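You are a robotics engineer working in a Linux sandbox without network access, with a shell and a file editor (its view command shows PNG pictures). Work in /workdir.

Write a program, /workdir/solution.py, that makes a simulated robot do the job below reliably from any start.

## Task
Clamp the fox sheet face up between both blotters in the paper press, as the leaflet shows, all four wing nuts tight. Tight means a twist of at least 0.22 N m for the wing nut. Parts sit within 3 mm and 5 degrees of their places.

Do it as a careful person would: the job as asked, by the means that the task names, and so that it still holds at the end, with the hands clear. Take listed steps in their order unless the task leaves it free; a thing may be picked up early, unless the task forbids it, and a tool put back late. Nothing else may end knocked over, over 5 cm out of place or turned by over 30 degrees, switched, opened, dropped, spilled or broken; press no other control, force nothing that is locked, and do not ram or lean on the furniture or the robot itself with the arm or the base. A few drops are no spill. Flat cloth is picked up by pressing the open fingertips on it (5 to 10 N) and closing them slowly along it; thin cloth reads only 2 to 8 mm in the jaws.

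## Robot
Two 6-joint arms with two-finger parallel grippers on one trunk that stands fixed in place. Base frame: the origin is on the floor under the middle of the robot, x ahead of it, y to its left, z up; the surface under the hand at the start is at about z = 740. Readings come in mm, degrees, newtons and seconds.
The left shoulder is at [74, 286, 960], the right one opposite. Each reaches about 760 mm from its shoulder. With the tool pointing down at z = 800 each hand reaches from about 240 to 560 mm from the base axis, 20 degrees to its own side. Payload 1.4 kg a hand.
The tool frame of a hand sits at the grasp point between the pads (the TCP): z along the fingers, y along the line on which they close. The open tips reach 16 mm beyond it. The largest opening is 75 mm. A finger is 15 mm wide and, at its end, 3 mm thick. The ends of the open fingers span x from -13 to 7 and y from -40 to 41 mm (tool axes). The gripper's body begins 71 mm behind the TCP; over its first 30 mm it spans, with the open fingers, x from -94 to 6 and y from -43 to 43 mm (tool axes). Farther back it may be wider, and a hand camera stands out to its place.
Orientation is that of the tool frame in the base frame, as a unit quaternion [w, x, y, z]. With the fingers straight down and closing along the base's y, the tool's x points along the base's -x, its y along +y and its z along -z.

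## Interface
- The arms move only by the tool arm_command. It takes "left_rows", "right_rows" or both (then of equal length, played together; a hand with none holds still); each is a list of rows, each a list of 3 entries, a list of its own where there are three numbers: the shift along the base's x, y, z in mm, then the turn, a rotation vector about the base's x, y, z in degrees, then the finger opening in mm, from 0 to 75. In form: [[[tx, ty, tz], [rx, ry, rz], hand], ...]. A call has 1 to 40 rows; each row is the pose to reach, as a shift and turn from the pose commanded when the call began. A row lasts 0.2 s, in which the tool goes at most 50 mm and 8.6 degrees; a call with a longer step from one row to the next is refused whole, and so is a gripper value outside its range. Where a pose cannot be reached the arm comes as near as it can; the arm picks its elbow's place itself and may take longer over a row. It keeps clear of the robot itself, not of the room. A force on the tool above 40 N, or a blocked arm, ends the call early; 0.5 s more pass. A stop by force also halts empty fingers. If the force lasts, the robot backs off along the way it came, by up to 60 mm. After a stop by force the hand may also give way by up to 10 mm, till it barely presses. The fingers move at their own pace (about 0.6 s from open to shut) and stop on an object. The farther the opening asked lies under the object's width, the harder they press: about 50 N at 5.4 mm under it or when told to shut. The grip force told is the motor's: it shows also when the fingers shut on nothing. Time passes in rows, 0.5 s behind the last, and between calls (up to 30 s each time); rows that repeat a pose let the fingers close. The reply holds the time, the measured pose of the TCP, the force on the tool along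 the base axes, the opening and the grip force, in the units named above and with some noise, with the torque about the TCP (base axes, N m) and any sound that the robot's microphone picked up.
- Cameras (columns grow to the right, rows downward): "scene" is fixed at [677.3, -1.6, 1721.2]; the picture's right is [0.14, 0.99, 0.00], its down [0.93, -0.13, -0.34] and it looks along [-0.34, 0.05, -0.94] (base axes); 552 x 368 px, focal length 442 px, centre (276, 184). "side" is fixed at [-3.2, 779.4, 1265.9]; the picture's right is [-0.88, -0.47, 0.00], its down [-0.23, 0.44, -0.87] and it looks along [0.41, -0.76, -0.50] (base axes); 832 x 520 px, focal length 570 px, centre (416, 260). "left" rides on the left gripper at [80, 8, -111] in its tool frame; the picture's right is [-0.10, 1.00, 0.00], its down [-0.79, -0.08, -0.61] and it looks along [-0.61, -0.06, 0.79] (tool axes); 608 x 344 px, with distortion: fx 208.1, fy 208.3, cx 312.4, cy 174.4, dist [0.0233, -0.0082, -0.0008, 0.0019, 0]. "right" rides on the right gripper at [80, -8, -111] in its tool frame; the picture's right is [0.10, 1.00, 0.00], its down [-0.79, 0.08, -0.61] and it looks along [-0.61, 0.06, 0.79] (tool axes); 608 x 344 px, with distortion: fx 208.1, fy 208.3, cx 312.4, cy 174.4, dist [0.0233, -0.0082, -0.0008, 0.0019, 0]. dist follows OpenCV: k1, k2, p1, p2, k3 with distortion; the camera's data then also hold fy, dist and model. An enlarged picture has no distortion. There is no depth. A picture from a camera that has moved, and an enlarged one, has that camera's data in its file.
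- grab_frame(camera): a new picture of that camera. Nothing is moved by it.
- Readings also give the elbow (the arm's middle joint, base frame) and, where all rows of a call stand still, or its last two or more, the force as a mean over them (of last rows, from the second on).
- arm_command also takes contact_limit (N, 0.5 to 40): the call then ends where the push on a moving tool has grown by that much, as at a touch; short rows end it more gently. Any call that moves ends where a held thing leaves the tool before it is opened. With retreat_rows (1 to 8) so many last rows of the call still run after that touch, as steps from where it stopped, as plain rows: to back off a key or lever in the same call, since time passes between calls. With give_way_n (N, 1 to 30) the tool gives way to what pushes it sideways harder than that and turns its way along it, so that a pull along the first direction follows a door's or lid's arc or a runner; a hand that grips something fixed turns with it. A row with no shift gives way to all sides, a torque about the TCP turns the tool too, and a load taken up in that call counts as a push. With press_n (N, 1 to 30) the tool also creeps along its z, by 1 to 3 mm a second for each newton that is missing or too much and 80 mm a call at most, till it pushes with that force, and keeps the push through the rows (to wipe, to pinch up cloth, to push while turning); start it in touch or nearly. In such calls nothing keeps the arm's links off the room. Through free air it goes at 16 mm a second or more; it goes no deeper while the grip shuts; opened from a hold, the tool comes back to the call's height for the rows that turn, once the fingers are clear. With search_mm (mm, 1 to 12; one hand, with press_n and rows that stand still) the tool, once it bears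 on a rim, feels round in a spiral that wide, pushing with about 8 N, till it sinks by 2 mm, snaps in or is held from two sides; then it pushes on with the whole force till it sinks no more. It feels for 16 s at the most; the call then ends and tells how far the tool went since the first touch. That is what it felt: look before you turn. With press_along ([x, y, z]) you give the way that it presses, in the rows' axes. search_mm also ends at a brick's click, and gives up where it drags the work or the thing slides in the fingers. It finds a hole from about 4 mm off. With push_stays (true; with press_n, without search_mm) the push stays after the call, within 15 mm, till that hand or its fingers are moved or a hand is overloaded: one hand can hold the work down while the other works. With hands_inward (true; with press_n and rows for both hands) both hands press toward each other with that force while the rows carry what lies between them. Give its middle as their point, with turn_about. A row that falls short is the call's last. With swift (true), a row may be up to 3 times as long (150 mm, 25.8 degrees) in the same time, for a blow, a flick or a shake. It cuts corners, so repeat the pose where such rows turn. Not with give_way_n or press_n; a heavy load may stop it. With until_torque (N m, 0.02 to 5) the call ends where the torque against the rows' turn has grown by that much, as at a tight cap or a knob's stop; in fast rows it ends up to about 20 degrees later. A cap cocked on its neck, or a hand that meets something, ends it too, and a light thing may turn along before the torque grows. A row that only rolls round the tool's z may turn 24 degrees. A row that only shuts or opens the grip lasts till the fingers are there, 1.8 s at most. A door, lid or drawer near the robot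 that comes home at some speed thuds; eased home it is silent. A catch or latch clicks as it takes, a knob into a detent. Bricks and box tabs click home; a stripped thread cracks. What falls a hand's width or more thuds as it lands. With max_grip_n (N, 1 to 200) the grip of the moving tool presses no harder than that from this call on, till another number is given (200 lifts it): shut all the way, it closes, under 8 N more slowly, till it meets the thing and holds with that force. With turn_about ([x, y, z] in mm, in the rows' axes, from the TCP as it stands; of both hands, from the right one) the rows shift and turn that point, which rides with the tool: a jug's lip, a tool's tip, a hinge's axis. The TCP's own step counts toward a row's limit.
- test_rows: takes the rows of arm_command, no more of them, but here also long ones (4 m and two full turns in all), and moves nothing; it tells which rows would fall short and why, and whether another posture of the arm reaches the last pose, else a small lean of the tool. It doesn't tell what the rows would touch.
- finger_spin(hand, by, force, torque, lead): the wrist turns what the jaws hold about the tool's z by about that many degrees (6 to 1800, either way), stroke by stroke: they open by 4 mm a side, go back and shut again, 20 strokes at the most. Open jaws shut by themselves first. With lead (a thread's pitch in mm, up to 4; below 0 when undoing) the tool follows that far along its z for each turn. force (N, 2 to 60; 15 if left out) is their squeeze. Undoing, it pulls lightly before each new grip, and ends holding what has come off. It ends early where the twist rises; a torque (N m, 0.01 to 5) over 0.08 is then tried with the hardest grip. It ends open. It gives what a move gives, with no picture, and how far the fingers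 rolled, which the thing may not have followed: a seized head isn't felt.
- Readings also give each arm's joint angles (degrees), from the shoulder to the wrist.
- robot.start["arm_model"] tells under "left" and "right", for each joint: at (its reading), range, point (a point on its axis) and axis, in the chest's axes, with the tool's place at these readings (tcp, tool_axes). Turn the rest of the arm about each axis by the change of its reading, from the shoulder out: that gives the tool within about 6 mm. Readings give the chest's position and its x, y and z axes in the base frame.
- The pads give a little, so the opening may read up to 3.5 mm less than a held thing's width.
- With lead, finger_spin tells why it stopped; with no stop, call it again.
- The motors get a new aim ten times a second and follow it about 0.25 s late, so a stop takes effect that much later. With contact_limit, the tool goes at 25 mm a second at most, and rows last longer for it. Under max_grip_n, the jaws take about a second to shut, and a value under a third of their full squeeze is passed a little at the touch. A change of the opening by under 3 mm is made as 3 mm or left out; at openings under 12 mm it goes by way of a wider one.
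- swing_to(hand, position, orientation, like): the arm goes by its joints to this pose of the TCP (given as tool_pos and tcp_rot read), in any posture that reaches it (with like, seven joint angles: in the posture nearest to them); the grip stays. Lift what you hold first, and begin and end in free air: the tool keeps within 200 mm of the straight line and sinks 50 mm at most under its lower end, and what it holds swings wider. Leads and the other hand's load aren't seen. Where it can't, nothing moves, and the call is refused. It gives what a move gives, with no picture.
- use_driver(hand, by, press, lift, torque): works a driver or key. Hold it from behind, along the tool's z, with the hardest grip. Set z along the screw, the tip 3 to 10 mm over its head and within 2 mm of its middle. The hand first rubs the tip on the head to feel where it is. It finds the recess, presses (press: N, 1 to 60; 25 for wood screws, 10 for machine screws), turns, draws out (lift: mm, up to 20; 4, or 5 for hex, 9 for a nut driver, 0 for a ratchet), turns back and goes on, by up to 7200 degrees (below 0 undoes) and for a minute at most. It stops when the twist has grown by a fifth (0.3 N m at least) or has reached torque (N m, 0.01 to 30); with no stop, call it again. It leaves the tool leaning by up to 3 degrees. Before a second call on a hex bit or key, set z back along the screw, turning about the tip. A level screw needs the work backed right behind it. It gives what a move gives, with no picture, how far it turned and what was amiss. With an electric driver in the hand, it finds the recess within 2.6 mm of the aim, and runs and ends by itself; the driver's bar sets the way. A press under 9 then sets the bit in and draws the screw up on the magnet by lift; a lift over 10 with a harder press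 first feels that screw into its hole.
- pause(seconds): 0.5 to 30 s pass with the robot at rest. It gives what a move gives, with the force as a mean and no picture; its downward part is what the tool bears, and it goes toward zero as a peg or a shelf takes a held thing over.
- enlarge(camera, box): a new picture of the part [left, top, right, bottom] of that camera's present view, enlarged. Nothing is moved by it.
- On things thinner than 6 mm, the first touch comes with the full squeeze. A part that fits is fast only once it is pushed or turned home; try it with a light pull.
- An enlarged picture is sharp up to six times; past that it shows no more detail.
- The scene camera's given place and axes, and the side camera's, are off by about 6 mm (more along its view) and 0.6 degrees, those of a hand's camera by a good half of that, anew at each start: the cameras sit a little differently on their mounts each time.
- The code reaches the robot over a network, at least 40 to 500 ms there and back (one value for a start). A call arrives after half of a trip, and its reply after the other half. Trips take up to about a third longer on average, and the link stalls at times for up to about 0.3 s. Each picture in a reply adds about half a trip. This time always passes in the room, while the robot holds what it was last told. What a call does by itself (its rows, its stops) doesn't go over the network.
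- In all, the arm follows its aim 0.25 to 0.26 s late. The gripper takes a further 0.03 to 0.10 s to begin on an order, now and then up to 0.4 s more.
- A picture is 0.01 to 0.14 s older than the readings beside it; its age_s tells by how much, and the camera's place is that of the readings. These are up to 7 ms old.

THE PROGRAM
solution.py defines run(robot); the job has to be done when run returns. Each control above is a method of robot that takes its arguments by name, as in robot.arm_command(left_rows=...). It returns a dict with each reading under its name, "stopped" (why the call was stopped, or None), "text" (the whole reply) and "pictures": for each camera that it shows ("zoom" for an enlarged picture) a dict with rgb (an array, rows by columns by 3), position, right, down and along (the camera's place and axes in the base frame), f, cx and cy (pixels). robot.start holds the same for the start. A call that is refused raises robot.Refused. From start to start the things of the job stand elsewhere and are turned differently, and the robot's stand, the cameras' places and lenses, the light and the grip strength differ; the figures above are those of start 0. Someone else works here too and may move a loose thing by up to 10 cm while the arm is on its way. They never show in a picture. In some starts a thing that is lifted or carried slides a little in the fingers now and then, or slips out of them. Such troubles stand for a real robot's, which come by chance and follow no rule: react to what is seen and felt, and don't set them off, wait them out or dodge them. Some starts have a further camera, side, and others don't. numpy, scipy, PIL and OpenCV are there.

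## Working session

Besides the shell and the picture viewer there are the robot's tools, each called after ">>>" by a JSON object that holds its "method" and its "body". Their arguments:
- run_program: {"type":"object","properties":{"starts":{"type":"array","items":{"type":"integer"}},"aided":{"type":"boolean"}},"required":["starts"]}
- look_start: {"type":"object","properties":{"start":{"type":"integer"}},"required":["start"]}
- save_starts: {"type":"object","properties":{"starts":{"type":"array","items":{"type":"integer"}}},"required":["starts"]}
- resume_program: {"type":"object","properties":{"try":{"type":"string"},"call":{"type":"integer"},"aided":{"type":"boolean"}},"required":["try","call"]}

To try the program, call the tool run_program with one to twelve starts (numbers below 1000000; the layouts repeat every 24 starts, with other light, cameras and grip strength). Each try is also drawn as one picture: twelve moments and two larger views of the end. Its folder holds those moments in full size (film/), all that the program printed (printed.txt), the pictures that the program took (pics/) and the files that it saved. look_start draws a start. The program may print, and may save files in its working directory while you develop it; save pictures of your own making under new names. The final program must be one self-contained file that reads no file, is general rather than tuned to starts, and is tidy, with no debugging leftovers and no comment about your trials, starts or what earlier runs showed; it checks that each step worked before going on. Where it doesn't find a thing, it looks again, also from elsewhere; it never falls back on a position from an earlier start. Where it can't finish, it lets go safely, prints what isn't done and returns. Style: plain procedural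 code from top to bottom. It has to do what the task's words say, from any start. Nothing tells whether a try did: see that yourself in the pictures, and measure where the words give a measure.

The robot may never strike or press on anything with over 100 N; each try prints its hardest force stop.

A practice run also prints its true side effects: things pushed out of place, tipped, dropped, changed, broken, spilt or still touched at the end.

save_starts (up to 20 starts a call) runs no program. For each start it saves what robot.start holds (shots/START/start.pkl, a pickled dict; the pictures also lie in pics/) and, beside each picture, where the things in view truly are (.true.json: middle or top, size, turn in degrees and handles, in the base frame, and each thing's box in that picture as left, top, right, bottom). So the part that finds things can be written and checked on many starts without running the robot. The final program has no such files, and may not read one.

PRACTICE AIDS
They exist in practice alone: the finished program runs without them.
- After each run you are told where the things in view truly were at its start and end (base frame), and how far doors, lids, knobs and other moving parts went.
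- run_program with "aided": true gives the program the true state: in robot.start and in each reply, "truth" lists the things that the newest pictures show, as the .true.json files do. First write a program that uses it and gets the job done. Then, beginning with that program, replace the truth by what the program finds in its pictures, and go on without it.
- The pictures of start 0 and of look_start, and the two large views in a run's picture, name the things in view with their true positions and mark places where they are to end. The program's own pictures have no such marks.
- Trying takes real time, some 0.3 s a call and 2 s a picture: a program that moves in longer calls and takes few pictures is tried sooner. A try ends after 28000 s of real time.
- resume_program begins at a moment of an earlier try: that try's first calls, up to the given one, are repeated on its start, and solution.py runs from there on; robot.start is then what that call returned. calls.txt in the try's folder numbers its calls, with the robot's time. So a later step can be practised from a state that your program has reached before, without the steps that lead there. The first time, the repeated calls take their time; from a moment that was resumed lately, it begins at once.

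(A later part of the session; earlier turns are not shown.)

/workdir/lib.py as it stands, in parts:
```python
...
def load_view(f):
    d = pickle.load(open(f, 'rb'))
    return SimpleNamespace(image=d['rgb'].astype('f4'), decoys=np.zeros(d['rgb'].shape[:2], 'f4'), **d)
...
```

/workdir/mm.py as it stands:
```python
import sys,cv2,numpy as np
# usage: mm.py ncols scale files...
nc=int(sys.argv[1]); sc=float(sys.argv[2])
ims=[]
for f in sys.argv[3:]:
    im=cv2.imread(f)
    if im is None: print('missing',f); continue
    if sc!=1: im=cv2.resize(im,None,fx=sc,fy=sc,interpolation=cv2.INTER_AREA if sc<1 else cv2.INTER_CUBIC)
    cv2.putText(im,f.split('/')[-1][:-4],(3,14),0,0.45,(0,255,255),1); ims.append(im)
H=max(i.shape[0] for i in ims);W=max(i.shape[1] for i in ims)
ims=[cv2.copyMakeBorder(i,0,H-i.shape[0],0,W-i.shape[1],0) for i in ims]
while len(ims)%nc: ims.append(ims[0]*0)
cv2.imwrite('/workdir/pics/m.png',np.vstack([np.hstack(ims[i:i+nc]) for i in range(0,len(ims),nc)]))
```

>>> {"method": "run_program", "body": {"starts": [150,152,153,154,155,156,157,158,160,161,162,163]}}

```text
start 150: the program ran to its end; ended at 2641 s after 1351 calls; force stops 0; side effects: none; picture: runs/080_start150/film.png
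truly, at the start (base frame, mm): press base middle [508.0, 0.0, 776.0], turned -90.0 degrees; blotter middle [533.0, -258.0, 815.0], turned 90.0 degrees; fox sheet middle [533.0, -211.0, 805.0], turned -90.0 degrees; blotter middle [533.0, -308.0, 815.0], turned 90.0 degrees; press plate middle [523.0, 255.0, 767.0], turned -90.0 degrees; spacer washer middle [344.0, 128.0, 752.0], turned 7.0 degrees; spacer washer middle [440.0, 132.0, 752.0], turned 25.0 degrees; spacer washer middle [504.0, 379.0, 752.0], turned -63.0 degrees; spacer washer middle [360.0, 392.0, 752.0], turned -139.0 degrees; wing nut middle [394.0, -150.0, 756.0], turned -165.0 degrees; wing nut middle [376.0, -222.0, 758.0], turned 175.0 degrees; wing nut middle [376.0, -284.0, 758.0], turned -170.0 degrees; wing nut middle [376.0, -346.0, 758.0], turned -155.0 degrees; press drawing board middle [488.0, 0.0, 744.0], turned -90.0 degrees; sheet holder middle [533.0, -260.0, 762.0], turned -90.0 degrees
truly, at the end (base frame, mm): press base middle [380.0, 144.0, 775.0], turned -106.0 degrees; blotter middle [380.0, 143.0, 770.0], turned -106.0 degrees; fox sheet middle [379.0, 143.0, 771.0], turned -107.0 degrees; blotter middle [380.0, 143.0, 773.0], turned -106.0 degrees; press plate middle [379.0, 144.0, 793.0], turned -106.0 degrees; spacer washer middle [265.0, 100.0, 788.0], turned -34.0 degrees; spacer washer middle [306.0, 244.0, 788.0], turned -117.0 degrees; spacer washer middle [453.0, 45.0, 791.0], turned -104.0 degrees; spacer washer middle [495.0, 188.0, 792.0], turned -175.0 degrees; wing nut middle [495.0, 189.0, 806.0], turned 43.0 degrees; wing nut middle [306.0, 244.0, 803.0], turned -142.0 degrees; wing nut middle [453.0, 45.0, 805.0], turned 27.0 degrees; wing nut middle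 [265.0, 99.0, 802.0], turned -46.0 degrees
Not done: tightening the nuts, looking at the press, sliding the press back to its place (no washer shows under a nut).

start 152: the program ran to its end; ended at 1889 s after 1072 calls; force stops 0; side effects: none; picture: runs/080_start152/film.png
truly, at the start (base frame, mm): press base middle [558.0, 200.0, 776.0], turned -90.0 degrees; blotter middle [583.0, -58.0, 815.0], turned 90.0 degrees; fox sheet middle [583.0, -11.0, 805.0], turned -90.0 degrees; blotter middle [583.0, -108.0, 815.0], turned 90.0 degrees; press plate middle [573.0, 455.0, 767.0], turned -90.0 degrees; spacer washer middle [413.0, 586.0, 752.0], turned -165.0 degrees; spacer washer middle [395.0, 281.0, 752.0], turned 165.0 degrees; spacer washer middle [489.0, 329.0, 752.0], turned 115.0 degrees; spacer washer middle [382.0, 441.0, 752.0], turned 9.0 degrees; wing nut middle [405.0, 55.0, 756.0], turned 138.0 degrees; wing nut middle [412.0, -34.0, 756.0], turned 92.0 degrees; wing nut middle [426.0, -84.0, 758.0], turned -170.0 degrees; wing nut middle [426.0, -146.0, 758.0], turned -155.0 degrees; press drawing board middle [538.0, 200.0, 744.0], turned -90.0 degrees; folded shirt middle [503.0, -544.0, 771.0], turned -89.0 degrees; folded shirt middle [513.0, -540.0, 750.0], turned -91.0 degrees
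truly, at the end (base frame, mm): press base middle [560.0, 203.0, 775.0], turned -91.0 degrees; blotter middle [559.0, 205.0, 770.0], turned -90.0 degrees; fox sheet middle [559.0, 203.0, 771.0], turned -92.0 degrees; blotter middle [561.0, 203.0, 773.0], turned -91.0 degrees; press plate middle [559.0, 204.0, 793.0], turned -91.0 degrees; spacer washer middle [657.0, 277.0, 791.0], turned 164.0 degrees; spacer washer middle [460.0, 130.0, 789.0], turned 70.0 degrees; spacer washer middle [462.0, 280.0, 789.0], turned 8.0 degrees; spacer washer middle [656.0, 127.0, 791.0], turned -36.0 degrees; wing nut middle [460.0, 129.0, 803.0], turned -164.0 degrees; wing nut middle [656.0, 127.0, 805.0], turned -136.0 degrees; wing nut middle [658.0, 277.0, 805.0], turned -160.0 degrees; wing nut middle [462.0, 279.0, 803.0], turned -112.0 degrees
A part shifted in the fingers as it was set down.
The press is loaded and its four nuts are tight.

start 153: the program ran to its end; ended at 1871 s after 1119 calls; force stops 0; side effects: none; picture: runs/080_start153/film.png
truly, at the start (base frame, mm): press base middle [508.0, 100.0, 776.0], turned -90.0 degrees; blotter middle [533.0, -158.0, 815.0], turned 90.0 degrees; fox sheet middle [533.0, -111.0, 805.0], turned -90.0 degrees; blotter middle [533.0, -208.0, 815.0], turned 90.0 degrees; press plate middle [523.0, 355.0, 767.0], turned -90.0 degrees; spacer washer middle [341.0, 387.0, 752.0], turned 169.0 degrees; spacer washer middle [358.0, 223.0, 752.0], turned 139.0 degrees; spacer washer middle [415.0, 476.0, 752.0], turned 172.0 degrees; spacer washer middle [322.0, 489.0, 749.0], turned 23.0 degrees; wing nut middle [376.0, -60.0, 758.0], turned 160.0 degrees; wing nut middle [376.0, -122.0,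 758.0], turned 175.0 degrees; wing nut middle [376.0, -184.0, 758.0], turned -170.0 degrees; wing nut middle [376.0, -246.0, 758.0], turned -155.0 degrees; sheet holder middle [533.0, -160.0, 762.0], turned -90.0 degrees; press drawing board middle [488.0, 100.0, 744.0], turned -90.0 degrees
truly, at the end (base frame, mm): press base middle [512.0, 103.0, 775.0], turned -90.0 degrees; blotter middle [512.0, 103.0, 770.0], turned -90.0 degrees; fox sheet middle [512.0, 103.0, 771.0], turned -90.0 degrees; blotter middle [513.0, 103.0, 773.0], turned -90.0 degrees; press plate middle [511.0, 104.0, 793.0], turned -90.0 degrees; spacer washer middle [610.0, 179.0, 791.0], turned 129.0 degrees; spacer washer middle [414.0, 28.0, 789.0], turned 141.0 degrees; spacer washer middle [413.0, 178.0, 789.0], turned 134.0 degrees; spacer washer middle [610.0, 29.0, 791.0], turned 0.0 degrees; wing nut middle [609.0, 178.0, 805.0], turned -117.0 degrees; wing nut middle [413.0, 177.0, 803.0], turned -121.0 degrees; wing nut middle [610.0, 28.0, 805.0], turned -166.0 degrees; wing nut middle [414.0, 27.0, 803.0], turned -28.0 degrees
The press is loaded and its four nuts are tight.

start 154: the program ran to its end; ended at 2566 s after 1768 calls; force stops 0; side effects: none; picture: runs/080_start154/film.png
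truly, at the start (base frame, mm): press base middle [558.0, 200.0, 776.0], turned -90.0 degrees; blotter middle [583.0, -58.0, 815.0], turned 90.0 degrees; fox sheet middle [583.0, -11.0, 805.0], turned -90.0 degrees; blotter middle [583.0, -108.0, 815.0], turned 90.0 degrees; press plate middle [507.0, 597.0, 767.0], turned -2.0 degrees; spacer washer middle [435.0, 426.0, 752.0], turned 26.0 degrees; spacer washer middle [407.0, 242.0, 752.0], turned 39.0 degrees; spacer washer middle [373.0, 381.0, 749.0], turned -172.0 degrees; spacer washer middle [372.0, 490.0, 749.0], turned 143.0 degrees; wing nut middle [425.0, 49.0, 756.0], turned -112.0 degrees; wing nut middle [426.0, -22.0, 758.0], turned 175.0 degrees; wing nut middle [426.0, -84.0, 758.0], turned -170.0 degrees; wing nut middle [426.0, -146.0, 758.0], turned -155.0 degrees; press drawing board middle [538.0, 200.0, 744.0], turned -90.0 degrees; folded shirt middle [503.0, -545.0, 771.0], turned -89.0 degrees; folded shirt middle [513.0, -541.0, 750.0], turned -91.0 degrees
truly, at the end (base frame, mm): press base middle [425.0, 298.0, 775.0], turned -88.0 degrees; blotter middle [427.0, 298.0, 770.0], turned -86.0 degrees; fox sheet middle [427.0, 300.0, 771.0], turned -89.0 degrees; blotter middle [437.0, 298.0, 773.0], turned -88.0 degrees; press plate middle [426.0, 299.0, 793.0], turned -87.0 degrees; spacer washer middle [324.0, 370.0, 789.0], turned 2.0 degrees; spacer washer middle [329.0, 219.0, 788.0], turned 12.0 degrees; spacer washer middle [520.0, 378.0, 793.0], turned -163.0 degrees; spacer washer middle [525.0, 228.0, 792.0], turned 146.0 degrees; wing nut middle [384.0, 51.0, 753.0], turned 126.0 degrees; wing nut middle [330.0, 219.0, 802.0], turned 176.0 degrees; wing nut middle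 [519.0, 378.0, 808.0], turned -78.0 degrees; wing nut middle [323.0, 369.0, 803.0], turned -59.0 degrees
Not done: putting on the nuts, tightening the nuts, looking at the press, sliding the press back to its place (the fingers did not get down beside the part).

start 155: the program ran to its end; ended at 2002 s after 1157 calls; force stops 0; side effects: none; picture: runs/080_start155/film.png
truly, at the start (base frame, mm): press base middle [458.0, 0.0, 776.0], turned -90.0 degrees; blotter middle [483.0, -258.0, 815.0], turned 90.0 degrees; fox sheet middle [483.0, -211.0, 805.0], turned -90.0 degrees; blotter middle [483.0, -308.0, 815.0], turned 90.0 degrees; press plate middle [470.0, 355.0, 767.0], turned 163.0 degrees; spacer washer middle [340.0, 150.0, 752.0], turned 110.0 degrees; spacer washer middle [274.0, 48.0, 750.0], turned -38.0 degrees; spacer washer middle [497.0, 171.0, 752.0], turned 154.0 degrees; spacer washer middle [273.0, 106.0, 750.0], turned 154.0 degrees; wing nut middle [326.0, -160.0, 758.0], turned 160.0 degrees; wing nut middle [326.0, -222.0, 758.0], turned 175.0 degrees; wing nut middle [320.0, -295.0, 756.0], turned -64.0 degrees; wing nut middle [326.0, -346.0, 758.0], turned -155.0 degrees; sheet holder middle [483.0, -260.0, 762.0], turned -90.0 degrees; press drawing board middle [438.0, 0.0, 744.0], turned -90.0 degrees
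truly, at the end (base frame, mm): press base middle [462.0, -1.0, 776.0], turned -91.0 degrees; blotter middle [462.0, -2.0, 771.0], turned -89.0 degrees; fox sheet middle [462.0, -1.0, 772.0], turned -91.0 degrees; blotter middle [462.0, -2.0, 774.0], turned -89.0 degrees; press plate middle [462.0, -1.0, 794.0], turned 89.0 degrees; spacer washer middle [365.0, 75.0, 791.0], turned 82.0 degrees; spacer washer middle [561.0, 72.0, 791.0], turned -36.0 degrees; spacer washer middle [363.0, -75.0, 791.0], turned 125.0 degrees; spacer washer middle [558.0, -78.0, 791.0], turned 92.0 degrees; wing nut middle [561.0, 73.0, 805.0], turned 58.0 degrees; wing nut middle [559.0, -77.0, 805.0], turned -39.0 degrees; wing nut middle [365.0, 75.0, 805.0], turned -154.0 degrees; wing nut middle [363.0, -75.0, 805.0], turned -30.0 degrees
The press is loaded and its four nuts are tight.

start 156: the program ran to its end; ended at 1700 s after 1011 calls; force stops 0; side effects: none; picture: runs/080_start156/film.png
truly, at the start (base frame, mm): press base middle [458.0, 200.0, 776.0], turned -90.0 degrees; blotter middle [483.0, -58.0, 815.0], turned 90.0 degrees; fox sheet middle [483.0, -11.0, 805.0], turned -90.0 degrees; blotter middle [483.0, -108.0, 815.0], turned 90.0 degrees; press plate middle [478.0, 549.0, 767.0], turned 30.0 degrees; spacer washer middle [532.0, 332.0, 752.0], turned -164.0 degrees; spacer washer middle [422.0, 333.0, 752.0], turned 34.0 degrees; spacer washer middle [311.0, 481.0, 752.0], turned 90.0 degrees; spacer washer middle [282.0, 570.0, 752.0], turned -98.0 degrees; wing nut middle [326.0, 40.0, 758.0], turned 160.0 degrees; wing nut middle [326.0, -22.0, 758.0], turned 175.0 degrees; wing nut middle [326.0, -84.0, 758.0],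 turned -170.0 degrees; wing nut middle [333.0, -152.0, 756.0], turned 136.0 degrees; sheet holder middle [483.0, -60.0, 762.0], turned -90.0 degrees; press drawing board middle [438.0, 200.0, 744.0], turned -90.0 degrees
truly, at the end (base frame, mm): press base middle [463.0, 203.0, 776.0], turned -90.0 degrees; blotter middle [464.0, 203.0, 771.0], turned -91.0 degrees; fox sheet middle [465.0, 203.0, 772.0], turned -90.0 degrees; blotter middle [463.0, 203.0, 774.0], turned -90.0 degrees; press plate middle [462.0, 203.0, 794.0], turned 89.0 degrees; spacer washer middle [364.0, 129.0, 791.0], turned 82.0 degrees; spacer washer middle [366.0, 278.0, 791.0], turned -39.0 degrees; spacer washer middle [560.0, 127.0, 791.0], turned 24.0 degrees; spacer washer middle [562.0, 277.0, 791.0], turned -162.0 degrees; wing nut middle [366.0, 279.0, 805.0], turned -119.0 degrees; wing nut middle [365.0, 129.0, 805.0], turned -148.0 degrees; wing nut middle [562.0, 277.0, 805.0], turned -116.0 degrees; wing nut middle [561.0, 127.0, 805.0], turned -134.0 degrees; folded shirt middle [403.0, -545.0, 771.0], turned -89.0 degrees; folded shirt middle [413.0, -541.0, 750.0], turned -91.0 degrees
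The press is loaded and its four nuts are tight.

start 157: the program ran to its end; ended at 2009 s after 1189 calls; force stops 0; side effects: none; picture: runs/080_start157/film.png
truly, at the start (base frame, mm): press base middle [458.0, 100.0, 776.0], turned -90.0 degrees; blotter middle [483.0, -158.0, 815.0], turned 90.0 degrees; fox sheet middle [483.0, -111.0, 805.0], turned -90.0 degrees; blotter middle [483.0, -208.0, 815.0], turned 90.0 degrees; press plate middle [473.0, 355.0, 767.0], turned -90.0 degrees; spacer washer middle [306.0, 54.0, 752.0], turned -90.0 degrees; spacer washer middle [275.0, 499.0, 749.0], turned -2.0 degrees; spacer washer middle [285.0, 427.0, 752.0], turned -39.0 degrees; spacer washer middle [474.0, 229.0, 752.0], turned 137.0 degrees; wing nut middle [337.0, -82.0, 756.0], turned 178.0 degrees; wing nut middle [343.0, -128.0, 756.0], turned -35.0 degrees; wing nut middle [326.0, -184.0, 758.0], turned -170.0 degrees; wing nut middle [326.0, -246.0, 758.0], turned -155.0 degrees; press drawing board middle [438.0, 100.0, 744.0], turned -90.0 degrees; sheet holder middle [483.0, -160.0, 762.0], turned -90.0 degrees; leaflet middle [730.0, 184.0, 873.0], turned -92.0 degrees
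truly, at the end (base frame, mm): press base middle [456.0, 103.0, 776.0], turned -90.0 degrees; blotter middle [457.0, 104.0, 771.0], turned -90.0 degrees; fox sheet middle [456.0, 103.0, 772.0], turned -90.0 degrees; blotter middle [458.0, 102.0, 774.0], turned -91.0 degrees; press plate middle [456.0, 103.0, 794.0], turned -90.0 degrees; spacer washer middle [357.0, 27.0, 791.0], turned 170.0 degrees; spacer washer middle [554.0, 28.0, 791.0], turned 41.0 degrees; spacer washer middle [554.0, 178.0, 791.0], turned -126.0 degrees; spacer washer middle [357.0, 177.0, 791.0], turned -33.0 degrees; wing nut middle [357.0, 177.0, 805.0], turned 44.0 degrees; wing nut middle [554.0, 28.0, 805.0], turned 51.0 degrees; wing nut middle [358.0, 27.0, 805.0], turned -41.0 degrees; wing nut middle [553.0, 178.0, 805.0], turned -130.0 degrees; folded shirt middle [403.0, -645.0, 771.0], turned -89.0 degrees; folded shirt middle [413.0, -640.0, 750.0], turned -91.0 degrees
A part shifted in the fingers as it was set down.
A part shifted in the fingers as it was set down.
The press is loaded and its four nuts are tight.

start 158: the program ran to its end; ended at 2122 s after 1234 calls; force stops 0; side effects: none; picture: runs/080_start158/film.png
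truly, at the start (base frame, mm): press base middle [508.0, 0.0, 776.0], turned -90.0 degrees; blotter middle [533.0, -258.0, 815.0], turned 90.0 degrees; fox sheet middle [533.0, -211.0, 805.0], turned -90.0 degrees; blotter middle [533.0, -308.0, 815.0], turned 90.0 degrees; press plate middle [549.0, 335.0, 767.0], turned -2.0 degrees; spacer washer middle [329.0, 111.0, 752.0], turned -10.0 degrees; spacer washer middle [392.0, 127.0, 752.0], turned -15.0 degrees; spacer washer middle [446.0, 125.0, 752.0], turned 70.0 degrees; spacer washer middle [371.0, 316.0, 752.0], turned -23.0 degrees; wing nut middle [376.0, -160.0, 758.0], turned 160.0 degrees; wing nut middle [354.0, -243.0, 756.0], turned 154.0 degrees; wing nut middle [376.0, -284.0, 758.0], turned -170.0 degrees; wing nut middle [376.0, -346.0, 758.0], turned -155.0 degrees; sheet holder middle [533.0, -260.0, 762.0], turned -90.0 degrees; press drawing board middle [488.0, 0.0, 744.0], turned -90.0 degrees
truly, at the end (base frame, mm): press base middle [499.0, 3.0, 776.0], turned -93.0 degrees; blotter middle [499.0, 4.0, 771.0], turned -94.0 degrees; fox sheet middle [498.0, 2.0, 772.0], turned -95.0 degrees; blotter middle [499.0, 3.0, 774.0], turned -95.0 degrees; press plate middle [499.0, 3.0, 794.0], turned -93.0 degrees; spacer washer middle [397.0, -67.0, 790.0], turned -21.0 degrees; spacer washer middle [592.0, -78.0, 791.0], turned -103.0 degrees; spacer washer middle [405.0, 83.0, 791.0], turned -48.0 degrees; spacer washer middle [601.0, 72.0, 791.0], turned -25.0 degrees; wing nut middle [601.0, 72.0, 806.0], turned 43.0 degrees; wing nut middle [405.0, 83.0, 805.0], turned -7.0 degrees; wing nut middle [592.0, -78.0, 805.0], turned 60.0 degrees; wing nut middle [396.0, -67.0, 804.0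], turned -42.0 degrees
The press is loaded and its four nuts are tight.

start 160: the program ran to its end; ended at 1908 s after 1144 calls; force stops 0; side effects: none; picture: runs/080_start160/film.png
truly, at the start (base frame, mm): press base middle [458.0, 50.0, 776.0], turned -90.0 degrees; blotter middle [483.0, -208.0, 815.0], turned 90.0 degrees; fox sheet middle [483.0, -161.0, 805.0], turned -90.0 degrees; blotter middle [483.0, -258.0, 815.0], turned 90.0 degrees; press plate middle [510.0, 300.0, 767.0], turned 3.0 degrees; spacer washer middle [273.0, 221.0, 749.0], turned -74.0 degrees; spacer washer middle [311.0, 273.0, 752.0], turned 90.0 degrees; spacer washer middle [320.0, 449.0, 750.0], turned -138.0 degrees; spacer washer middle [285.0, 394.0, 752.0], turned -94.0 degrees; wing nut middle [326.0, -110.0, 758.0], turned 160.0 degrees; wing nut middle [326.0, -172.0, 758.0], turned 175.0 degrees; wing nut middle [326.0, -234.0, 758.0], turned -170.0 degrees; wing nut middle [326.0, -296.0, 758.0], turned -155.0 degrees; press drawing board middle [438.0, 50.0, 744.0], turned -90.0 degrees; folded shirt middle [403.0, -695.0, 771.0], turned -89.0 degrees; folded shirt middle [413.0, -690.0, 750.0], turned -91.0 degrees
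truly, at the end (base frame, mm): press base middle [462.0, 50.0, 776.0], turned -89.0 degrees; blotter middle [462.0, 49.0, 771.0], turned -89.0 degrees; fox sheet middle [463.0, 49.0, 772.0], turned -90.0 degrees; blotter middle [465.0, 50.0, 774.0], turned -88.0 degrees; press plate middle [463.0, 50.0, 794.0], turned -89.0 degrees; spacer washer middle [559.0, 126.0, 791.0], turned -72.0 degrees; spacer washer middle [365.0, -27.0, 791.0], turned 82.0 degrees; spacer washer middle [561.0, -24.0, 791.0], turned 107.0 degrees; spacer washer middle [364.0, 123.0, 791.0], turned 166.0 degrees; wing nut middle [559.0, 126.0, 805.0], turned -100.0 degrees; wing nut middle [363.0, 123.0, 805.0], turned -166.0 degrees; wing nut middle [561.0, -24.0, 805.0], turned 61.0 degrees; wing nut middle [365.0, -27.0, 805.0], turned -127.0 degrees; folded shirt middle [403.0, -695.0, 771.0], turned -89.0 degrees
The press is loaded and its four nuts are tight.

start 161: the program ran to its end; ended at 2070 s after 1160 calls; force stops 0; side effects: none; picture: runs/080_start161/film.png
truly, at the start (base frame, mm): press base middle [508.0, 100.0, 776.0], turned -90.0 degrees; blotter middle [533.0, -158.0, 815.0], turned 90.0 degrees; fox sheet middle [533.0, -111.0, 805.0], turned -90.0 degrees; blotter middle [533.0, -208.0, 815.0], turned 90.0 degrees; press plate middle [523.0, 355.0, 767.0], turned -90.0 degrees; spacer washer middle [529.0, 234.0, 752.0], turned -180.0 degrees; spacer washer middle [463.0, 485.0, 752.0], turned -31.0 degrees; spacer washer middle [370.0, 222.0, 752.0], turned -111.0 degrees; spacer washer middle [332.0, 363.0, 752.0], turned 3.0 degrees; wing nut middle [376.0, -60.0, 758.0], turned 160.0 degrees; wing nut middle [389.0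, -133.0, 756.0], turned -134.0 degrees; wing nut middle [367.0, -174.0, 756.0], turned -5.0 degrees; wing nut middle [376.0, -246.0, 758.0], turned -155.0 degrees; sheet holder middle [533.0, -160.0, 762.0], turned -90.0 degrees; press drawing board middle [488.0, 100.0, 744.0], turned -90.0 degrees
truly, at the end (base frame, mm): press base middle [509.0, 102.0, 775.0], turned -91.0 degrees; blotter middle [509.0, 104.0, 770.0], turned -91.0 degrees; fox sheet middle [509.0, 102.0, 771.0], turned -91.0 degrees; blotter middle [509.0, 102.0, 773.0], turned -91.0 degrees; press plate middle [508.0, 102.0, 793.0], turned -91.0 degrees; spacer washer middle [409.0, 30.0, 789.0], turned 65.0 degrees; spacer washer middle [605.0, 26.0, 791.0], turned -74.0 degrees; spacer washer middle [413.0, 180.0, 789.0], turned 149.0 degrees; spacer washer middle [609.0, 175.0, 791.0], turned -25.0 degrees; wing nut middle [608.0, 175.0, 805.0], turned -152.0 degrees; wing nut middle [413.0, 179.0, 803.0], turned -24.0 degrees; wing nut middle [605.0, 25.0, 805.0], turned 27.0 degrees; wing nut middle [409.0, 29.0, 803.0], turned -77.0 degrees
The press is loaded and its four nuts are tight.

start 162: the program ran to its end; ended at 2507 s after 1275 calls; force stops 0; side effects: none; picture: runs/080_start162/film.png
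truly, at the start (base frame, mm): press base middle [508.0, 150.0, 776.0], turned -90.0 degrees; blotter middle [533.0, -108.0, 815.0], turned 90.0 degrees; fox sheet middle [533.0, -61.0, 805.0], turned -90.0 degrees; blotter middle [533.0, -158.0, 815.0], turned 90.0 degrees; press plate middle [523.0, 405.0, 767.0], turned -90.0 degrees; spacer washer middle [342.0, 367.0, 752.0], turned -121.0 degrees; spacer washer middle [503.0, 537.0, 752.0], turned 112.0 degrees; spacer washer middle [324.0, 220.0, 750.0], turned -84.0 degrees; spacer washer middle [393.0, 529.0, 752.0], turned -25.0 degrees; wing nut middle [378.0, 5.0, 756.0], turned 72.0 degrees; wing nut middle [376.0, -72.0, 758.0], turned 175.0 degrees; wing nut middle [376.0, -134.0, 758.0], turned -170.0 degrees; wing nut middle [376.0, -196.0, 758.0], turned -155.0 degrees; folded shirt middle [453.0, -595.0, 771.0], turned -89.0 degrees; folded shirt middle [463.0, -591.0, 750.0], turned -91.0 degrees; press drawing board middle [488.0, 150.0, 744.0], turned -90.0 degrees
truly, at the end (base frame, mm): press base middle [513.0, 150.0, 775.0], turned -91.0 degrees; blotter middle [512.0, 151.0, 770.0], turned -90.0 degrees; fox sheet middle [513.0, 151.0, 771.0], turned -91.0 degrees; blotter middle [513.0, 150.0, 773.0], turned -91.0 degrees; press plate middle [512.0, 151.0, 793.0], turned -90.0 degrees; spacer washer middle [611.0, 224.0, 791.0], turned -117.0 degrees; spacer washer middle [415.0, 226.0, 789.0], turned 48.0 degrees; spacer washer middle [609.0, 75.0, 791.0], turned -67.0 degrees; spacer washer middle [414.0, 76.0, 789.0], turned -111.0 degrees; wing nut middle [609.0, 74.0, 805.0], turned -140.0 degrees; wing nut middle [611.0, 224.0, 805.0], turned -116.0 degrees; wing nut middle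 [415.0, 226.0, 803.0], turned -111.0 degrees; wing nut middle [414.0, 76.0, 803.0], turned -67.0 degrees
The press is loaded and its four nuts are tight.

start 163: the program ran to its end; ended at 2093 s after 1284 calls; force stops 0; side effects: none; picture: runs/080_start163/film.png
truly, at the start (base frame, mm): press base middle [458.0, 50.0, 776.0], turned -90.0 degrees; blotter middle [483.0, -208.0, 815.0], turned 90.0 degrees; fox sheet middle [483.0, -161.0, 805.0], turned -90.0 degrees; blotter middle [483.0, -258.0, 815.0], turned 90.0 degrees; press plate middle [519.0, 295.0, 767.0], turned 2.0 degrees; spacer washer middle [386.0, 428.0, 752.0], turned 63.0 degrees; spacer washer middle [303.0, 426.0, 752.0], turned 31.0 degrees; spacer washer middle [341.0, 184.0, 752.0], turned -142.0 degrees; spacer washer middle [275.0, 193.0, 750.0], turned 136.0 degrees; wing nut middle [326.0, -110.0, 758.0], turned 160.0 degrees; wing nut middle [326.0, -172.0, 758.0], turned 175.0 degrees; wing nut middle [326.0, -234.0, 758.0], turned -170.0 degrees; wing nut middle [312.0, -315.0, 756.0], turned -179.0 degrees; sheet holder middle [483.0, -210.0, 762.0], turned -90.0 degrees; press drawing board middle [438.0, 50.0, 744.0], turned -90.0 degrees
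truly, at the end (base frame, mm): press base middle [462.0, 51.0, 775.0], turned -91.0 degrees; blotter middle [460.0, 51.0, 770.0], turned -91.0 degrees; fox sheet middle [462.0, 50.0, 771.0], turned -91.0 degrees; blotter middle [463.0, 48.0, 773.0], turned -91.0 degrees; press plate middle [461.0, 50.0, 793.0], turned 89.0 degrees; spacer washer middle [365.0, 127.0, 789.0], turned 6.0 degrees; spacer washer middle [561.0, 124.0, 791.0], turned -42.0 degrees; spacer washer middle [362.0, -22.0, 789.0], turned 90.0 degrees; spacer washer middle [557.0, -26.0, 791.0], turned 172.0 degrees; wing nut middle [561.0, 124.0, 805.0], turned -126.0 degrees; wing nut middle [362.0, -22.0, 803.0], turned -52.0 degrees; wing nut middle [365.0, 128.0, 803.0], turned -140.0 degrees; wing nut middle [558.0, -26.0, 805.0], turned -143.0 degrees; folded shirt middle [403.0, -695.0, 771.0], turned -89.0 degrees; folded shirt middle [413.0, -691.0, 750.0], turned -91.0 degrees
A part shifted in the fingers as it was set down.
The press is loaded and its four nuts are tight.
```

```bash
cd /workdir && for s in 150 154; do echo == $s; grep "TROUBLE\|snapshot [^t]\|TOW\|SLIDE\|snapshot tight" runs/080_start$s/log.txt | cut -c1-150; done; for s in 152 153 155 156 157 158 160 161 162 163; do echo == $s; grep "TROUBLE" runs/080_start$s/log.txt | cut -c1-130; done
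```

```text
== 150
[106 #66] snapshot cal
[152 #90] snapshot laid0
[255 #149] snapshot laid1
[301 #176] snapshot laid2
[354 #212] snapshot sheets
[421 #249] snapshot plate
[547 #341] TOW left 1 [-100.  150.    0.] [-113.17  135.2     0.      0.      0.     -9.21] 12.00
[690 #423] snapshot washers
[894 #508] snapshot down1
[919 #519] TROUBLE put_nuts Trouble('the fingers did not close on the part as they should') 
[1188 #635] snapshot down2
[1425 #730] snapshot down3
[1692 #837] snapshot down4
[2146 #1010] TROUBLE tighten_nuts Trouble('no washer shows under a nut') 
[2230 #1059] TROUBLE tighten_nuts Trouble('no washer shows under a nut') 
[2293 #1100] TROUBLE tighten_nuts Trouble('no washer shows under a nut') 
[2321 #1121] TROUBLE tighten_nuts Trouble('no washer shows under a nut') 
[2358 #1147] TROUBLE tighten_nuts Trouble('no washer shows under a nut') 
[2387 #1168] TROUBLE tighten_nuts Trouble('no washer shows under a nut') 
[2424 #1194] TROUBLE tighten_nuts Trouble('no washer shows under a nut') 
[2464 #1221] TROUBLE tighten_nuts Trouble('no washer shows under a nut') 
[2492 #1242] TROUBLE tighten_nuts Trouble('no washer shows under a nut') 
[2518 #1262] TROUBLE tighten_nuts Trouble('no washer shows under a nut') 
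[2555 #1288] TROUBLE tighten_nuts Trouble('no washer shows under a nut') 
[2583 #1309] TROUBLE tighten_nuts Trouble('no washer shows under a nut') 
[2609 #1329] TROUBLE tighten_nuts Trouble('no washer shows under a nut') 
[2635 #1349] TROUBLE tighten_nuts Trouble('no washer shows under a nut') 
== 154
[79 #69] snapshot cal
[117 #94] snapshot laid0
[195 #146] snapshot laid1
[270 #198] snapshot laid2
[316 #235] snapshot sheets
[454 #317] TROUBLE lay_plate Trouble('the plate is not in the hand as it was') 
[690 #472] TROUBLE lay_plate Trouble('the plate is not in the hand as it was') 
[746 #518] TROUBLE lay_plate Slip('the arm was stopped: stopped in row 9 (left hand): the held thing left the tool; the commanded pose is now the meas
[828 #599] snapshot plate
[978 #741] TOW left 1 [-140.   90.    0.] [-137.29   93.68    0.      0.      0.      2.12] 12.00
[1092 #827] snapshot washers
[1323 #926] snapshot down1
[1334 #934] TROUBLE put_nuts Trouble('the fingers did not close on the part as they should') 
[1366 #961] TROUBLE put_nuts Trouble('the fingers did not get down beside the part') 
[1403 #989] TROUBLE put_nuts Trouble('the fingers did not get down beside the part') 
[1437 #1015] TROUBLE put_nuts Trouble('the fingers did not get down beside the part') 
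[1472 #1043] TROUBLE put_nuts Trouble('the fingers did not get down beside the part') 
[1538 #1088] TROUBLE put_nuts Trouble('the fingers did not get down beside the part') 
[1573 #1117] TROUBLE put_nuts Trouble('the fingers did not get down beside the part') 
[1610 #1146] TROUBLE put_nuts Trouble('the fingers did not get down beside the part') 
[1645 #1173] TROUBLE put_nuts Trouble('the fingers did not get down beside the part') 
[1680 #1201] TROUBLE put_nuts Trouble('the fingers did not get down beside the part') 
[1949 #1342] snapshot down2
[1959 #1348] TROUBLE put_nuts Trouble('the fingers did not get down beside the part') 
[1991 #1374] TROUBLE put_nuts Trouble('the fingers did not get down beside the part') 
[2185 #1477] snapshot down3
[2194 #1483] TROUBLE put_nuts Trouble('the fingers did not get down beside the part') 
[2227 #1510] TROUBLE put_nuts Trouble('the fingers did not get down beside the part') 
[2258 #1536] TROUBLE put_nuts Trouble('the fingers did not get down beside the part') 
[2287 #1560] TROUBLE put_nuts Trouble('the fingers did not get down beside the part') 
[2320 #1584] TROUBLE put_nuts Trouble('the fingers did not get down beside the part') 
[2356 #1611] TROUBLE put_nuts Trouble('the fingers did not get down beside the part') 
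[2385 #1635] TROUBLE put_nuts Trouble('the fingers did not get down beside the part') 
[2425 #1664] TROUBLE put_nuts Trouble('the fingers did not get down beside the part') 
[2459 #1691] TROUBLE put_nuts Trouble('the fingers did not get down beside the part') 
[2490 #1717] TROUBLE put_nuts Trouble('the fingers did not get down beside the part') 
[2524 #1741] TROUBLE put_nuts Trouble('the fingers did not get down beside the part') 
[2560 #1766] TROUBLE put_nuts Trouble('the fingers did not get down beside the part') 
== 152
== 153
[322 #261] TROUBLE lay_plate Trouble('the plate is not where it was seen') 
== 155
== 156
== 157
[348 #275] TROUBLE put_washers Trouble('a part is not where it was seen') 
[627 #496] TROUBLE put_nuts Slip('the arm was stopped: stopped in row 17 (right hand): the held thing left the tool; the commanded
[1372 #863] TROUBLE put_nuts Trouble('the fingers did not close on the part as they should') 
== 158
[338 #265] TROUBLE lay_plate Slip('the arm was stopped: stopped in row 11 (left hand): the held thing left the tool; the commanded
== 160
[1056 #687] TROUBLE put_nuts Trouble('a part is not where it was seen') 
== 161
== 162
[612 #376] TROUBLE put_washers Trouble('a part is not where it was seen') 
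[1328 #750] TROUBLE put_nuts Slip('the arm was stopped: stopped in row 15 (right hand): the held thing left the tool; the commande
== 163
[749 #565] TROUBLE put_nuts Trouble('a stud is not where it was seen') 
[793 #604] TROUBLE put_nuts Slip('the arm was stopped: stopped in row 17 (right hand): the held thing left the tool; the commanded
[980 #708] TROUBLE put_nuts Trouble('the fingers did not close on the part as they should') 
[1296 #888] TROUBLE put_nuts Trouble('the fingers did not close on the part as they should') 
```

```bash
cd /workdir && for d in runs/080_*; do echo -n "${d:9} "; grep "_laid 2" $d/log.txt | tail -1 | cut -d' ' -f4-12 | tr '\n' ' '; grep "\] seat" $d/log.txt | awk '{ if ($3=="seat") printf "%s>%s ", $5,$6; else printf "=%s | ", $4}'; echo -n " lowers: "; grep -c "\] lower" $d/log.txt;  sed -n '/snapshot sheets/,/snapshot plate/p' $d/log.txt | grep _base | cut -c1-100; grep TOW $d/log.txt | cut -c1-110; done
```

```text
start150 2 [ 0.1  -0.09  0.42] 0.94 120 17.33>7.59 7.59>2.69 2.69>1.95 1.95>2.46 =1.00 |  lowers: 2
[373 #222] 073_base [ 0.1   0.14  0.    0.   -0.    0.01] 0.86 1.00
[547 #341] TOW left 1 [-100.  150.    0.] [-113.17  135.2     0.      0.      0.     -9.21] 12.00
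start152 2 [ 1.23 -0.63 -0.36] 1.11 120 15.05>1.43 1.43>-0.20 -0.20>-0.72 =-0.73 |  lowers: 2
[309 #230] 080_base [ 0.13 -0.08 -0.    0.   -0.    0.02] 0.94 1.00
[426 #341] TOW left 1 [-110.   90.    0.] [-111.05   88.64    0.      0.      0.     -0.8 ] 12.00
start153 2 [-0.16  1.03 -0.24] 0.96 120 15.33>1.07 1.07>-0.75 -0.75>-0.81 =-0.88 |  lowers: 2
[333 #271] 091_base [510.  112.  770.5] 1.00
[352 #298] 110_base [ 0.03 -0.06 -0.   -0.   -0.    0.05] 1.00 1.00
[520 #466] TOW left 1 [-100.   90.    0.] [-102.46   86.87    0.      0.      0.     -1.85] 12.00
start154 2 [ 0.    0.44 -1.11] 0.94 16.66>5.61 5.61>3.75 3.75>6.28 =6.27 | 6.27>8.13 =8.14 | 8.14>6.74 6.74>10.48 =10.45 | 17.95>6.97 6.97>5.95 5.95>8.64 =8.40 | 8.40>10.29 =10.27 | 10.27>8.87 8.87>12.65 =14.17 | 18.84>7.85 7.85>2.82 2.82>5.51 =5.64 | 5.64>7.26 =7.16 | 7.16>5.44 5.44>9.08 =9.14 | 18.21>7.83 7.83>4.46 4.46>6.90 =6.86 | 6.86>8.58 =8.73 | 8.73>7.07 7.07>10.74 =10.64 | 13.92>3.92 3.92>5.10 5.10>7.40 =7.47 | 7.47>9.57 =9.48 | 9.48>7.68 7.68>11.33 =11.38 | 19.01>9.01 9.01>7.65 7.65>10.09 18.44>7.39 7.39>1.47 1.47>2.15 =2.24 |  lowers: 16
[330 #245] 080_base [ 0.01  0.04 -0.    0.    0.   -0.01] 0.92 1.00
[480 #334] 098_base [506.  594.  770.5] 0.36
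[480 #335] 099_base [562.  200.  770.5] 0.79
[500 #357] 111_base [ 0.06 -0.07 -0.    0.    0.   -0.01] 0.80 1.00
[722 #491] 139_base [504.  590.  770.5] 0.36
[722 #492] 140_base [562.  200.  770.5] 0.77
[742 #516] 152_base [ 0.02 -0.08 -0.   -0.    0.   -0.03] 0.79 1.00
[760 #530] 153_base [562.  446.  770.5] 0.29
[760 #531] 154_base [562.  198.  770.5] 0.77
[792 #574] 188_base [ 0.03  0.07 -0.   -0.    0.    0.04] 0.77 0.90
[978 #741] TOW left 1 [-140.   90.    0.] [-137.29   93.68    0.      0.      0.      2.12] 12.00
start155 2 [-0.03 -0.51  1.4 ] 0.91 120 16.96>4.56 4.56>2.80 2.80>1.99 1.99>2.61 =1.27 |  lowers: 2
[289 #222] 074_base [-0.06 -0.   -0.    0.    0.    0.03] 0.99 1.00
[547 #446] TOW left 1 [-70. 135.   0.] [-85.02 118.99   0.     0.     0.   -10.21] 12.00
start156 2 [-0.76  0.47  0.33] 0.77 120 14.77>1.41 1.41>-0.27 -0.27>-0.62 =-0.57 |  lowers: 2
[310 #237] 075_base [-0.08  0.03 -0.    0.    0.   -0.  ] 0.84 1.00
[502 #426] TOW left 1 [-40.  45.   0.] [-42.6   41.81   0.     0.     0.    -1.91] 12.00
start157 2 [ 0.43 -0.68 -1.58] 0.95 120 15.73>0.84 0.84>-0.90 -0.90>-0.38 =-0.27 |  lowers: 2
[300 #231] 078_base [-0.06 -0.11 -0.    0.   -0.   -0.05] 0.97 1.00
[514 #419] TOW left 1 [-70.  60.   0.] [-71.08  58.62   0.     0.     0.    -0.81] 12.00
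start158 2 [-0.88 -0.63 -0.78] 0.99 120 11.56>0.47 0.47>-0.48 -0.48>-1.66 -1.66>-2.68 -2.68>-2.06 =-1.98 |  lowers: 2
[352 #277] 092_base [554.  340.  770.5] 0.45
[352 #278] 093_base [512.    4.  770.5] 1.00
[370 #299] 105_base [-0.01 -0.   -0.    0.   -0.    0.  ] 1.00 1.00
[538 #447] TOW left 1 [-90. 150.   0.] [-104.62  134.05    0.      0.      0.    -10.06] 12.00
start160 2 [0.67 0.76 1.25] 0.89 120 15.77>2.29 2.29>-0.44 -0.44>0.03 =0.03 |  lowers: 2
[238 #198] 066_base [-0.03 -0.05 -0.   -0.   -0.    0.  ] 0.97 1.00
[412 #370] TOW left 1 [-80.  75.   0.] [-82.53  71.79   0.     0.     0.    -1.9 ] 12.00
start161 2 [-0.26 -0.12  0.42] 1.07 120 15.36>1.92 1.92>1.39 1.39>1.30 =0.70 |  lowers: 2
[362 #274] 102_base [ 0.03 -0.06 -0.    0.   -0.    0.  ] 0.98 1.00
[478 #381] TOW left 1 [-100.  105.    0.] [-105.03   98.82    0.      0.      0.     -3.7 ] 12.00
start162 2 [-0.07  0.27 -1.02] 0.96 120 13.65>0.62 0.62>-0.92 -0.92>-0.21 =-0.14 |  lowers: 2
[467 #274] 089_base [-0.04 -0.07 -0.   -0.    0.    0.  ] 0.99 1.00
[771 #508] TOW left 1 [-100.   60.    0.] [-97.51  63.46   0.     0.     0.     1.98] 12.00
start163 2 [ 0.9  -0.9   0.09] 1.02 12.40>-0.99 -0.99>-0.94 -0.94>0.06 =0.05 |  lowers: 2
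[289 #232] 081_base [ 0.07  0.13 -0.    0.    0.    0.02] 0.93 1.00
[487 #420] TOW left 1 [-90.  90.   0.] [-93.84  85.2    0.     0.     0.    -2.85] 12.00
```

```bash
cd /workdir && sed -n '/snapshot down4/,/#1125/p' runs/080_start150/log.txt | grep -v ">>\|regain\|hub \|_small\|_census\|_plate" | cut -c1-130 | tail -62
```

```text
[2321 #1121] TROUBLE tighten_nuts Trouble('no washer shows under a nut') 
[2321 #1121] snapshot trouble1121
[2336 #1138] 330_press [-0.45  0.21 -0.    0.    0.   -0.04] 0.92
[2347 #1141] sighting 12 [ 1.72  1.13 -0.  ] 0.53
[2347 #1141] 331_washer -0.90 0.41
[2347 #1141] 332_washer -0.90 0.43
[2347 #1141] 333_nut -0.26 -138.74 0.29
[2355 #1144] stroke 163.61 20.69 -0.07 14.00 stopped in row 12 (left hand): the torque grew by the amount asked; the commanded pos
[2358 #1147] sighting 12 [-0.38 -0.97 -0.  ] 0.55
[2358 #1147] TROUBLE tighten_nuts Trouble('no washer shows under a nut') 
[2358 #1147] snapshot trouble1147
[2374 #1165] 339_press [-0.46  0.17 -0.    0.    0.   -0.02] 0.93
[2387 #1168] sighting 12 [ 0.98  1.34 -0.  ] 0.49
[2387 #1168] TROUBLE tighten_nuts Trouble('no washer shows under a nut') 
[2387 #1168] snapshot trouble1168
[2401 #1185] 345_press [-0.54  0.09 -0.    0.    0.   -0.02] 0.95
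[2413 #1188] sighting 12 [ 0.11  1.06 -0.  ] 0.50
[2413 #1188] 346_washer -0.29 0.35
[2413 #1188] 347_nut -0.73 -141.40 0.27
[2421 #1191] stroke 161.01 21.18 0.07 13.80 stopped in row 12 (left hand): the torque grew by the amount asked; the commanded pose
[2424 #1194] sighting 12 [ 1.39 -0.28 -0.  ] 0.56
[2424 #1194] TROUBLE tighten_nuts Trouble('no washer shows under a nut') 
[2424 #1194] snapshot trouble1194
[2441 #1212] 353_press [-0.53  0.1  -0.    0.    0.   -0.02] 0.93
[2453 #1215] sighting 12 [ 0.21  1.27 -0.  ] 0.52
[2453 #1215] 354_washer -0.48 0.42
[2453 #1215] 355_washer -0.54 0.43
[2453 #1215] 356_nut -0.76 -141.89 0.35
[2461 #1218] stroke 160.33 20.52 -0.01 13.80 stopped in row 12 (left hand): the torque grew by the amount asked; the commanded pos
[2464 #1221] sighting 12 [ 1.25 -0.85 -0.  ] 0.59
[2464 #1221] TROUBLE tighten_nuts Trouble('no washer shows under a nut') 
[2464 #1221] snapshot trouble1221
[2480 #1239] 362_press [-0.56  0.11 -0.    0.    0.   -0.02] 0.92
[2492 #1242] sighting 12 [ 0.51  1.67 -0.  ] 0.50
[2492 #1242] TROUBLE tighten_nuts Trouble('no washer shows under a nut') 
[2492 #1242] snapshot trouble1242
[2506 #1259] 368_press [-0.55  0.15 -0.    0.    0.   -0.01] 0.91
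[2518 #1262] sighting 12 [ 0.31  1.35 -0.  ] 0.48
[2518 #1262] TROUBLE tighten_nuts Trouble('no washer shows under a nut') 
[2518 #1262] snapshot trouble1262
[2533 #1279] 374_press [-0.58  0.16 -0.    0.    0.   -0.01] 0.91
[2544 #1282] sighting 12 [ 2.43  1.45 -0.  ] 0.52
[2544 #1282] 375_washer -0.15 0.44
[2544 #1282] 376_washer -0.15 0.45
[2544 #1282] 377_washer -0.01 0.45
[2544 #1282] 378_nut -0.31 -142.59 0.32
[2552 #1285] stroke 159.43 19.18 -0.01 14.00 stopped in row 12 (left hand): the torque grew by the amount asked; the commanded pos
[2555 #1288] sighting 12 [-0.83 -0.91 -0.  ] 0.55
[2555 #1288] TROUBLE tighten_nuts Trouble('no washer shows under a nut') 
[2555 #1288] snapshot trouble1288
[2571 #1306] 384_press [-0.54  0.1  -0.    0.    0.    0.  ] 0.92
[2583 #1309] sighting 12 [ 0.71  1.71 -0.  ] 0.50
[2583 #1309] TROUBLE tighten_nuts Trouble('no washer shows under a nut') 
[2583 #1309] snapshot trouble1309
[2598 #1326] 390_press [-0.52  0.1  -0.    0.    0.   -0.02] 0.94
[2609 #1329] sighting 12 [ 0.35  1.37 -0.  ] 0.51
[2609 #1329] TROUBLE tighten_nuts Trouble('no washer shows under a nut') 
[2609 #1329] snapshot trouble1329
[2623 #1346] 396_press [-0.47  0.14 -0.    0.    0.   -0.03] 0.93
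[2635 #1349] sighting 12 [ 1.95  1.34 -0.  ] 0.51
[2635 #1349] TROUBLE tighten_nuts Trouble('no washer shows under a nut') 
[2635 #1349] snapshot trouble1349
```

```bash
cd /workdir && grep "TIGHTEN" runs/080_start150/log.txt | cut -c1-80; python3 mm.py 3 0.6 runs/080_start150/dbg/{331_washer,333_nut,346_washer,377_washer}.jpg $(ls runs/080_start150/dbg/1[5-9]*_washer.jpg | head -2); ls runs/080_start150/pics | tail -5
```

```text
[1739 #853] TIGHTEN 0 2.13 False -0.97
[1779 #869] TIGHTEN 2 1.98 False -1.78
[1819 #883] TIGHTEN 1 0.83 False -0.58
[1861 #900] TIGHTEN 3 0.61 False -1.15
[1910 #917] TIGHTEN 0 0.00 False -1.10
[1950 #933] TIGHTEN 2 1.16 False -0.67
[1990 #947] TIGHTEN 1 0.36 False -0.12
[2024 #961] TIGHTEN 3 0.00 True 48.95
[2068 #978] TIGHTEN 0 0.34 True 71.11
[2109 #994] TIGHTEN 2 0.63 False 160.00
[2186 #1037] TIGHTEN 0 0.00 True 1.92
[2207 #1048] TIGHTEN 2 0.12 True 19.89
[2274 #1089] TIGHTEN 0 0.32 True 1.74
988_zoom.png
989_zoom.json
989_zoom.png
999_zoom.json
999_zoom.png
```

View /workdir/pics/m.png

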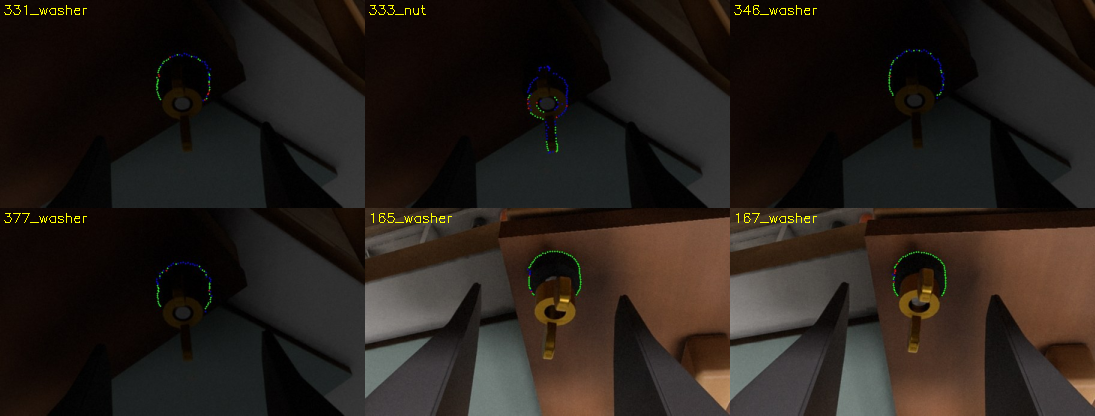

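```bash
cd /workdir && cat > t77.py <<'E'
from off import *
import glob,re,sys
# brightness of hand views by run
for d in sorted(glob.glob('runs/080_*')+glob.glob('runs/076_*')):
    P=[]
    for f in sorted(glob.glob(d+'/dbg/*_nut.pkl')+glob.glob(d+'/dbg/*_look.pkl')+glob.glob(d+'/dbg/*_stud.pkl'))[::2]:
        v=load_view(f); P.append(np.percentile(v.image[::4,::4].max(2),[50,90,97]))
    P=np.array(P); print(d[5:],len(P),P.min(0),np.percentile(P,10,axis=0),np.median(P,0))
E
python3 t77.py; python3 - <<'E'
import cv2,numpy as np,pickle
ims=[]
for n in ('331_washer','346_washer'):
    a=pickle.load(open('/workdir/runs/080_start150/dbg/%s.pkl'%n,'rb'))['rgb']
    ims.append(np.clip(a*4.,0,255).astype('u1')[:,:,::-1]); print(a[60:80,200:230].reshape(-1,3).mean(0),a[60:80,200:230].reshape(-1,3).std(0),a[95:110,285:300].reshape(-1,3).mean(0))
cv2.imwrite('/workdir/pics/m.png',np.hstack(ims))
E
```

```text
076_start138 54 [ 46. 103. 107.] [ 56.  108.3 115.3] [ 63.5 117.5 128. ]
076_start139 52 [ 35.  91. 103.] [ 59.1 111.5 120.1] [ 78.5 132.5 142. ]
076_start140 48 [24. 91. 93.] [ 53.7  98.7 103.7] [ 68.5 114.  121.5]
076_start141 52 [ 53. 101. 105.] [ 60.1 105.  108.1] [ 70.5 117.  126.5]
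076_start142 46 [ 58. 117. 128.] [ 75.5 124.5 131.5] [ 85. 142. 150.]
076_start143 55 [50. 97. 99.] [ 57.4 108.4 112.4] [ 74. 119. 129.]
076_start145 45 [ 43.5  98.  100. ] [ 51.  108.  112.8] [ 73. 117. 128.]
076_start146 48 [ 48.  95. 101.] [ 53.7 107.7 112.7] [ 71.  125.5 144.5]
076_start147 56 [ 40.  94. 100.] [ 53.  104.  110.5] [ 69.5 113.  121. ]
076_start148 49 [ 58. 104. 108.] [ 73.6 110.  115.2] [ 87. 127. 135.]
076_start150 32 [11. 22. 24.] [12.2 28.  31. ] [20. 33. 39.]
076_start151 55 [ 46.   103.   105.31] [ 56.   105.4  115.12] [ 71. 121. 127.]
080_start150 52 [12. 24. 26.] [15. 28. 31.] [20. 41. 46.]
080_start152 50 [ 58. 131. 136.] [ 73.7 136.7 143.9] [ 99.5 152.5 160. ]
080_start153 49 [ 55. 105. 109.] [ 62.  116.8 120.8] [ 83. 129. 139.]
080_start154 57 [55. 91. 93.] [ 74.8 116.2 123.6] [105. 159. 175.]
080_start155 55 [50. 93. 99.] [ 56.8 108.4 114. ] [ 82. 125. 132.]
080_start156 45 [ 55.  96. 106.] [ 67.  108.4 115.8] [ 79. 126. 144.]
080_start157 51 [41. 90. 97.] [ 50.  99. 109.] [ 69. 115. 122.]
080_start158 56 [ 43.  99. 104.] [ 56. 102. 110.] [ 72.5 110.  120.5]
080_start160 56 [ 57.  99. 101.] [ 65. 105. 110.] [ 80.   119.5  127.65]
080_start161 51 [ 60.   104.   108.31] [ 90. 118. 127.] [ 98. 136. 144.]
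080_start162 57 [ 40.  98. 102.] [ 59.8 107.2 113. ] [ 69. 118. 128.]
080_start163 60 [ 32.  96. 100.] [ 53.8 103.9 106. ] [ 73. 120. 130.]
[7.77333333 3.475      2.09833333] [1.60891958 1.26992454 1.22419928] [1.12444444 0.77777778 0.75555556]
[6.02333333 2.75666667 1.77833333] [1.4128419  1.28353245 1.24466751] [1.12444444 0.86222222 0.71111111]
```

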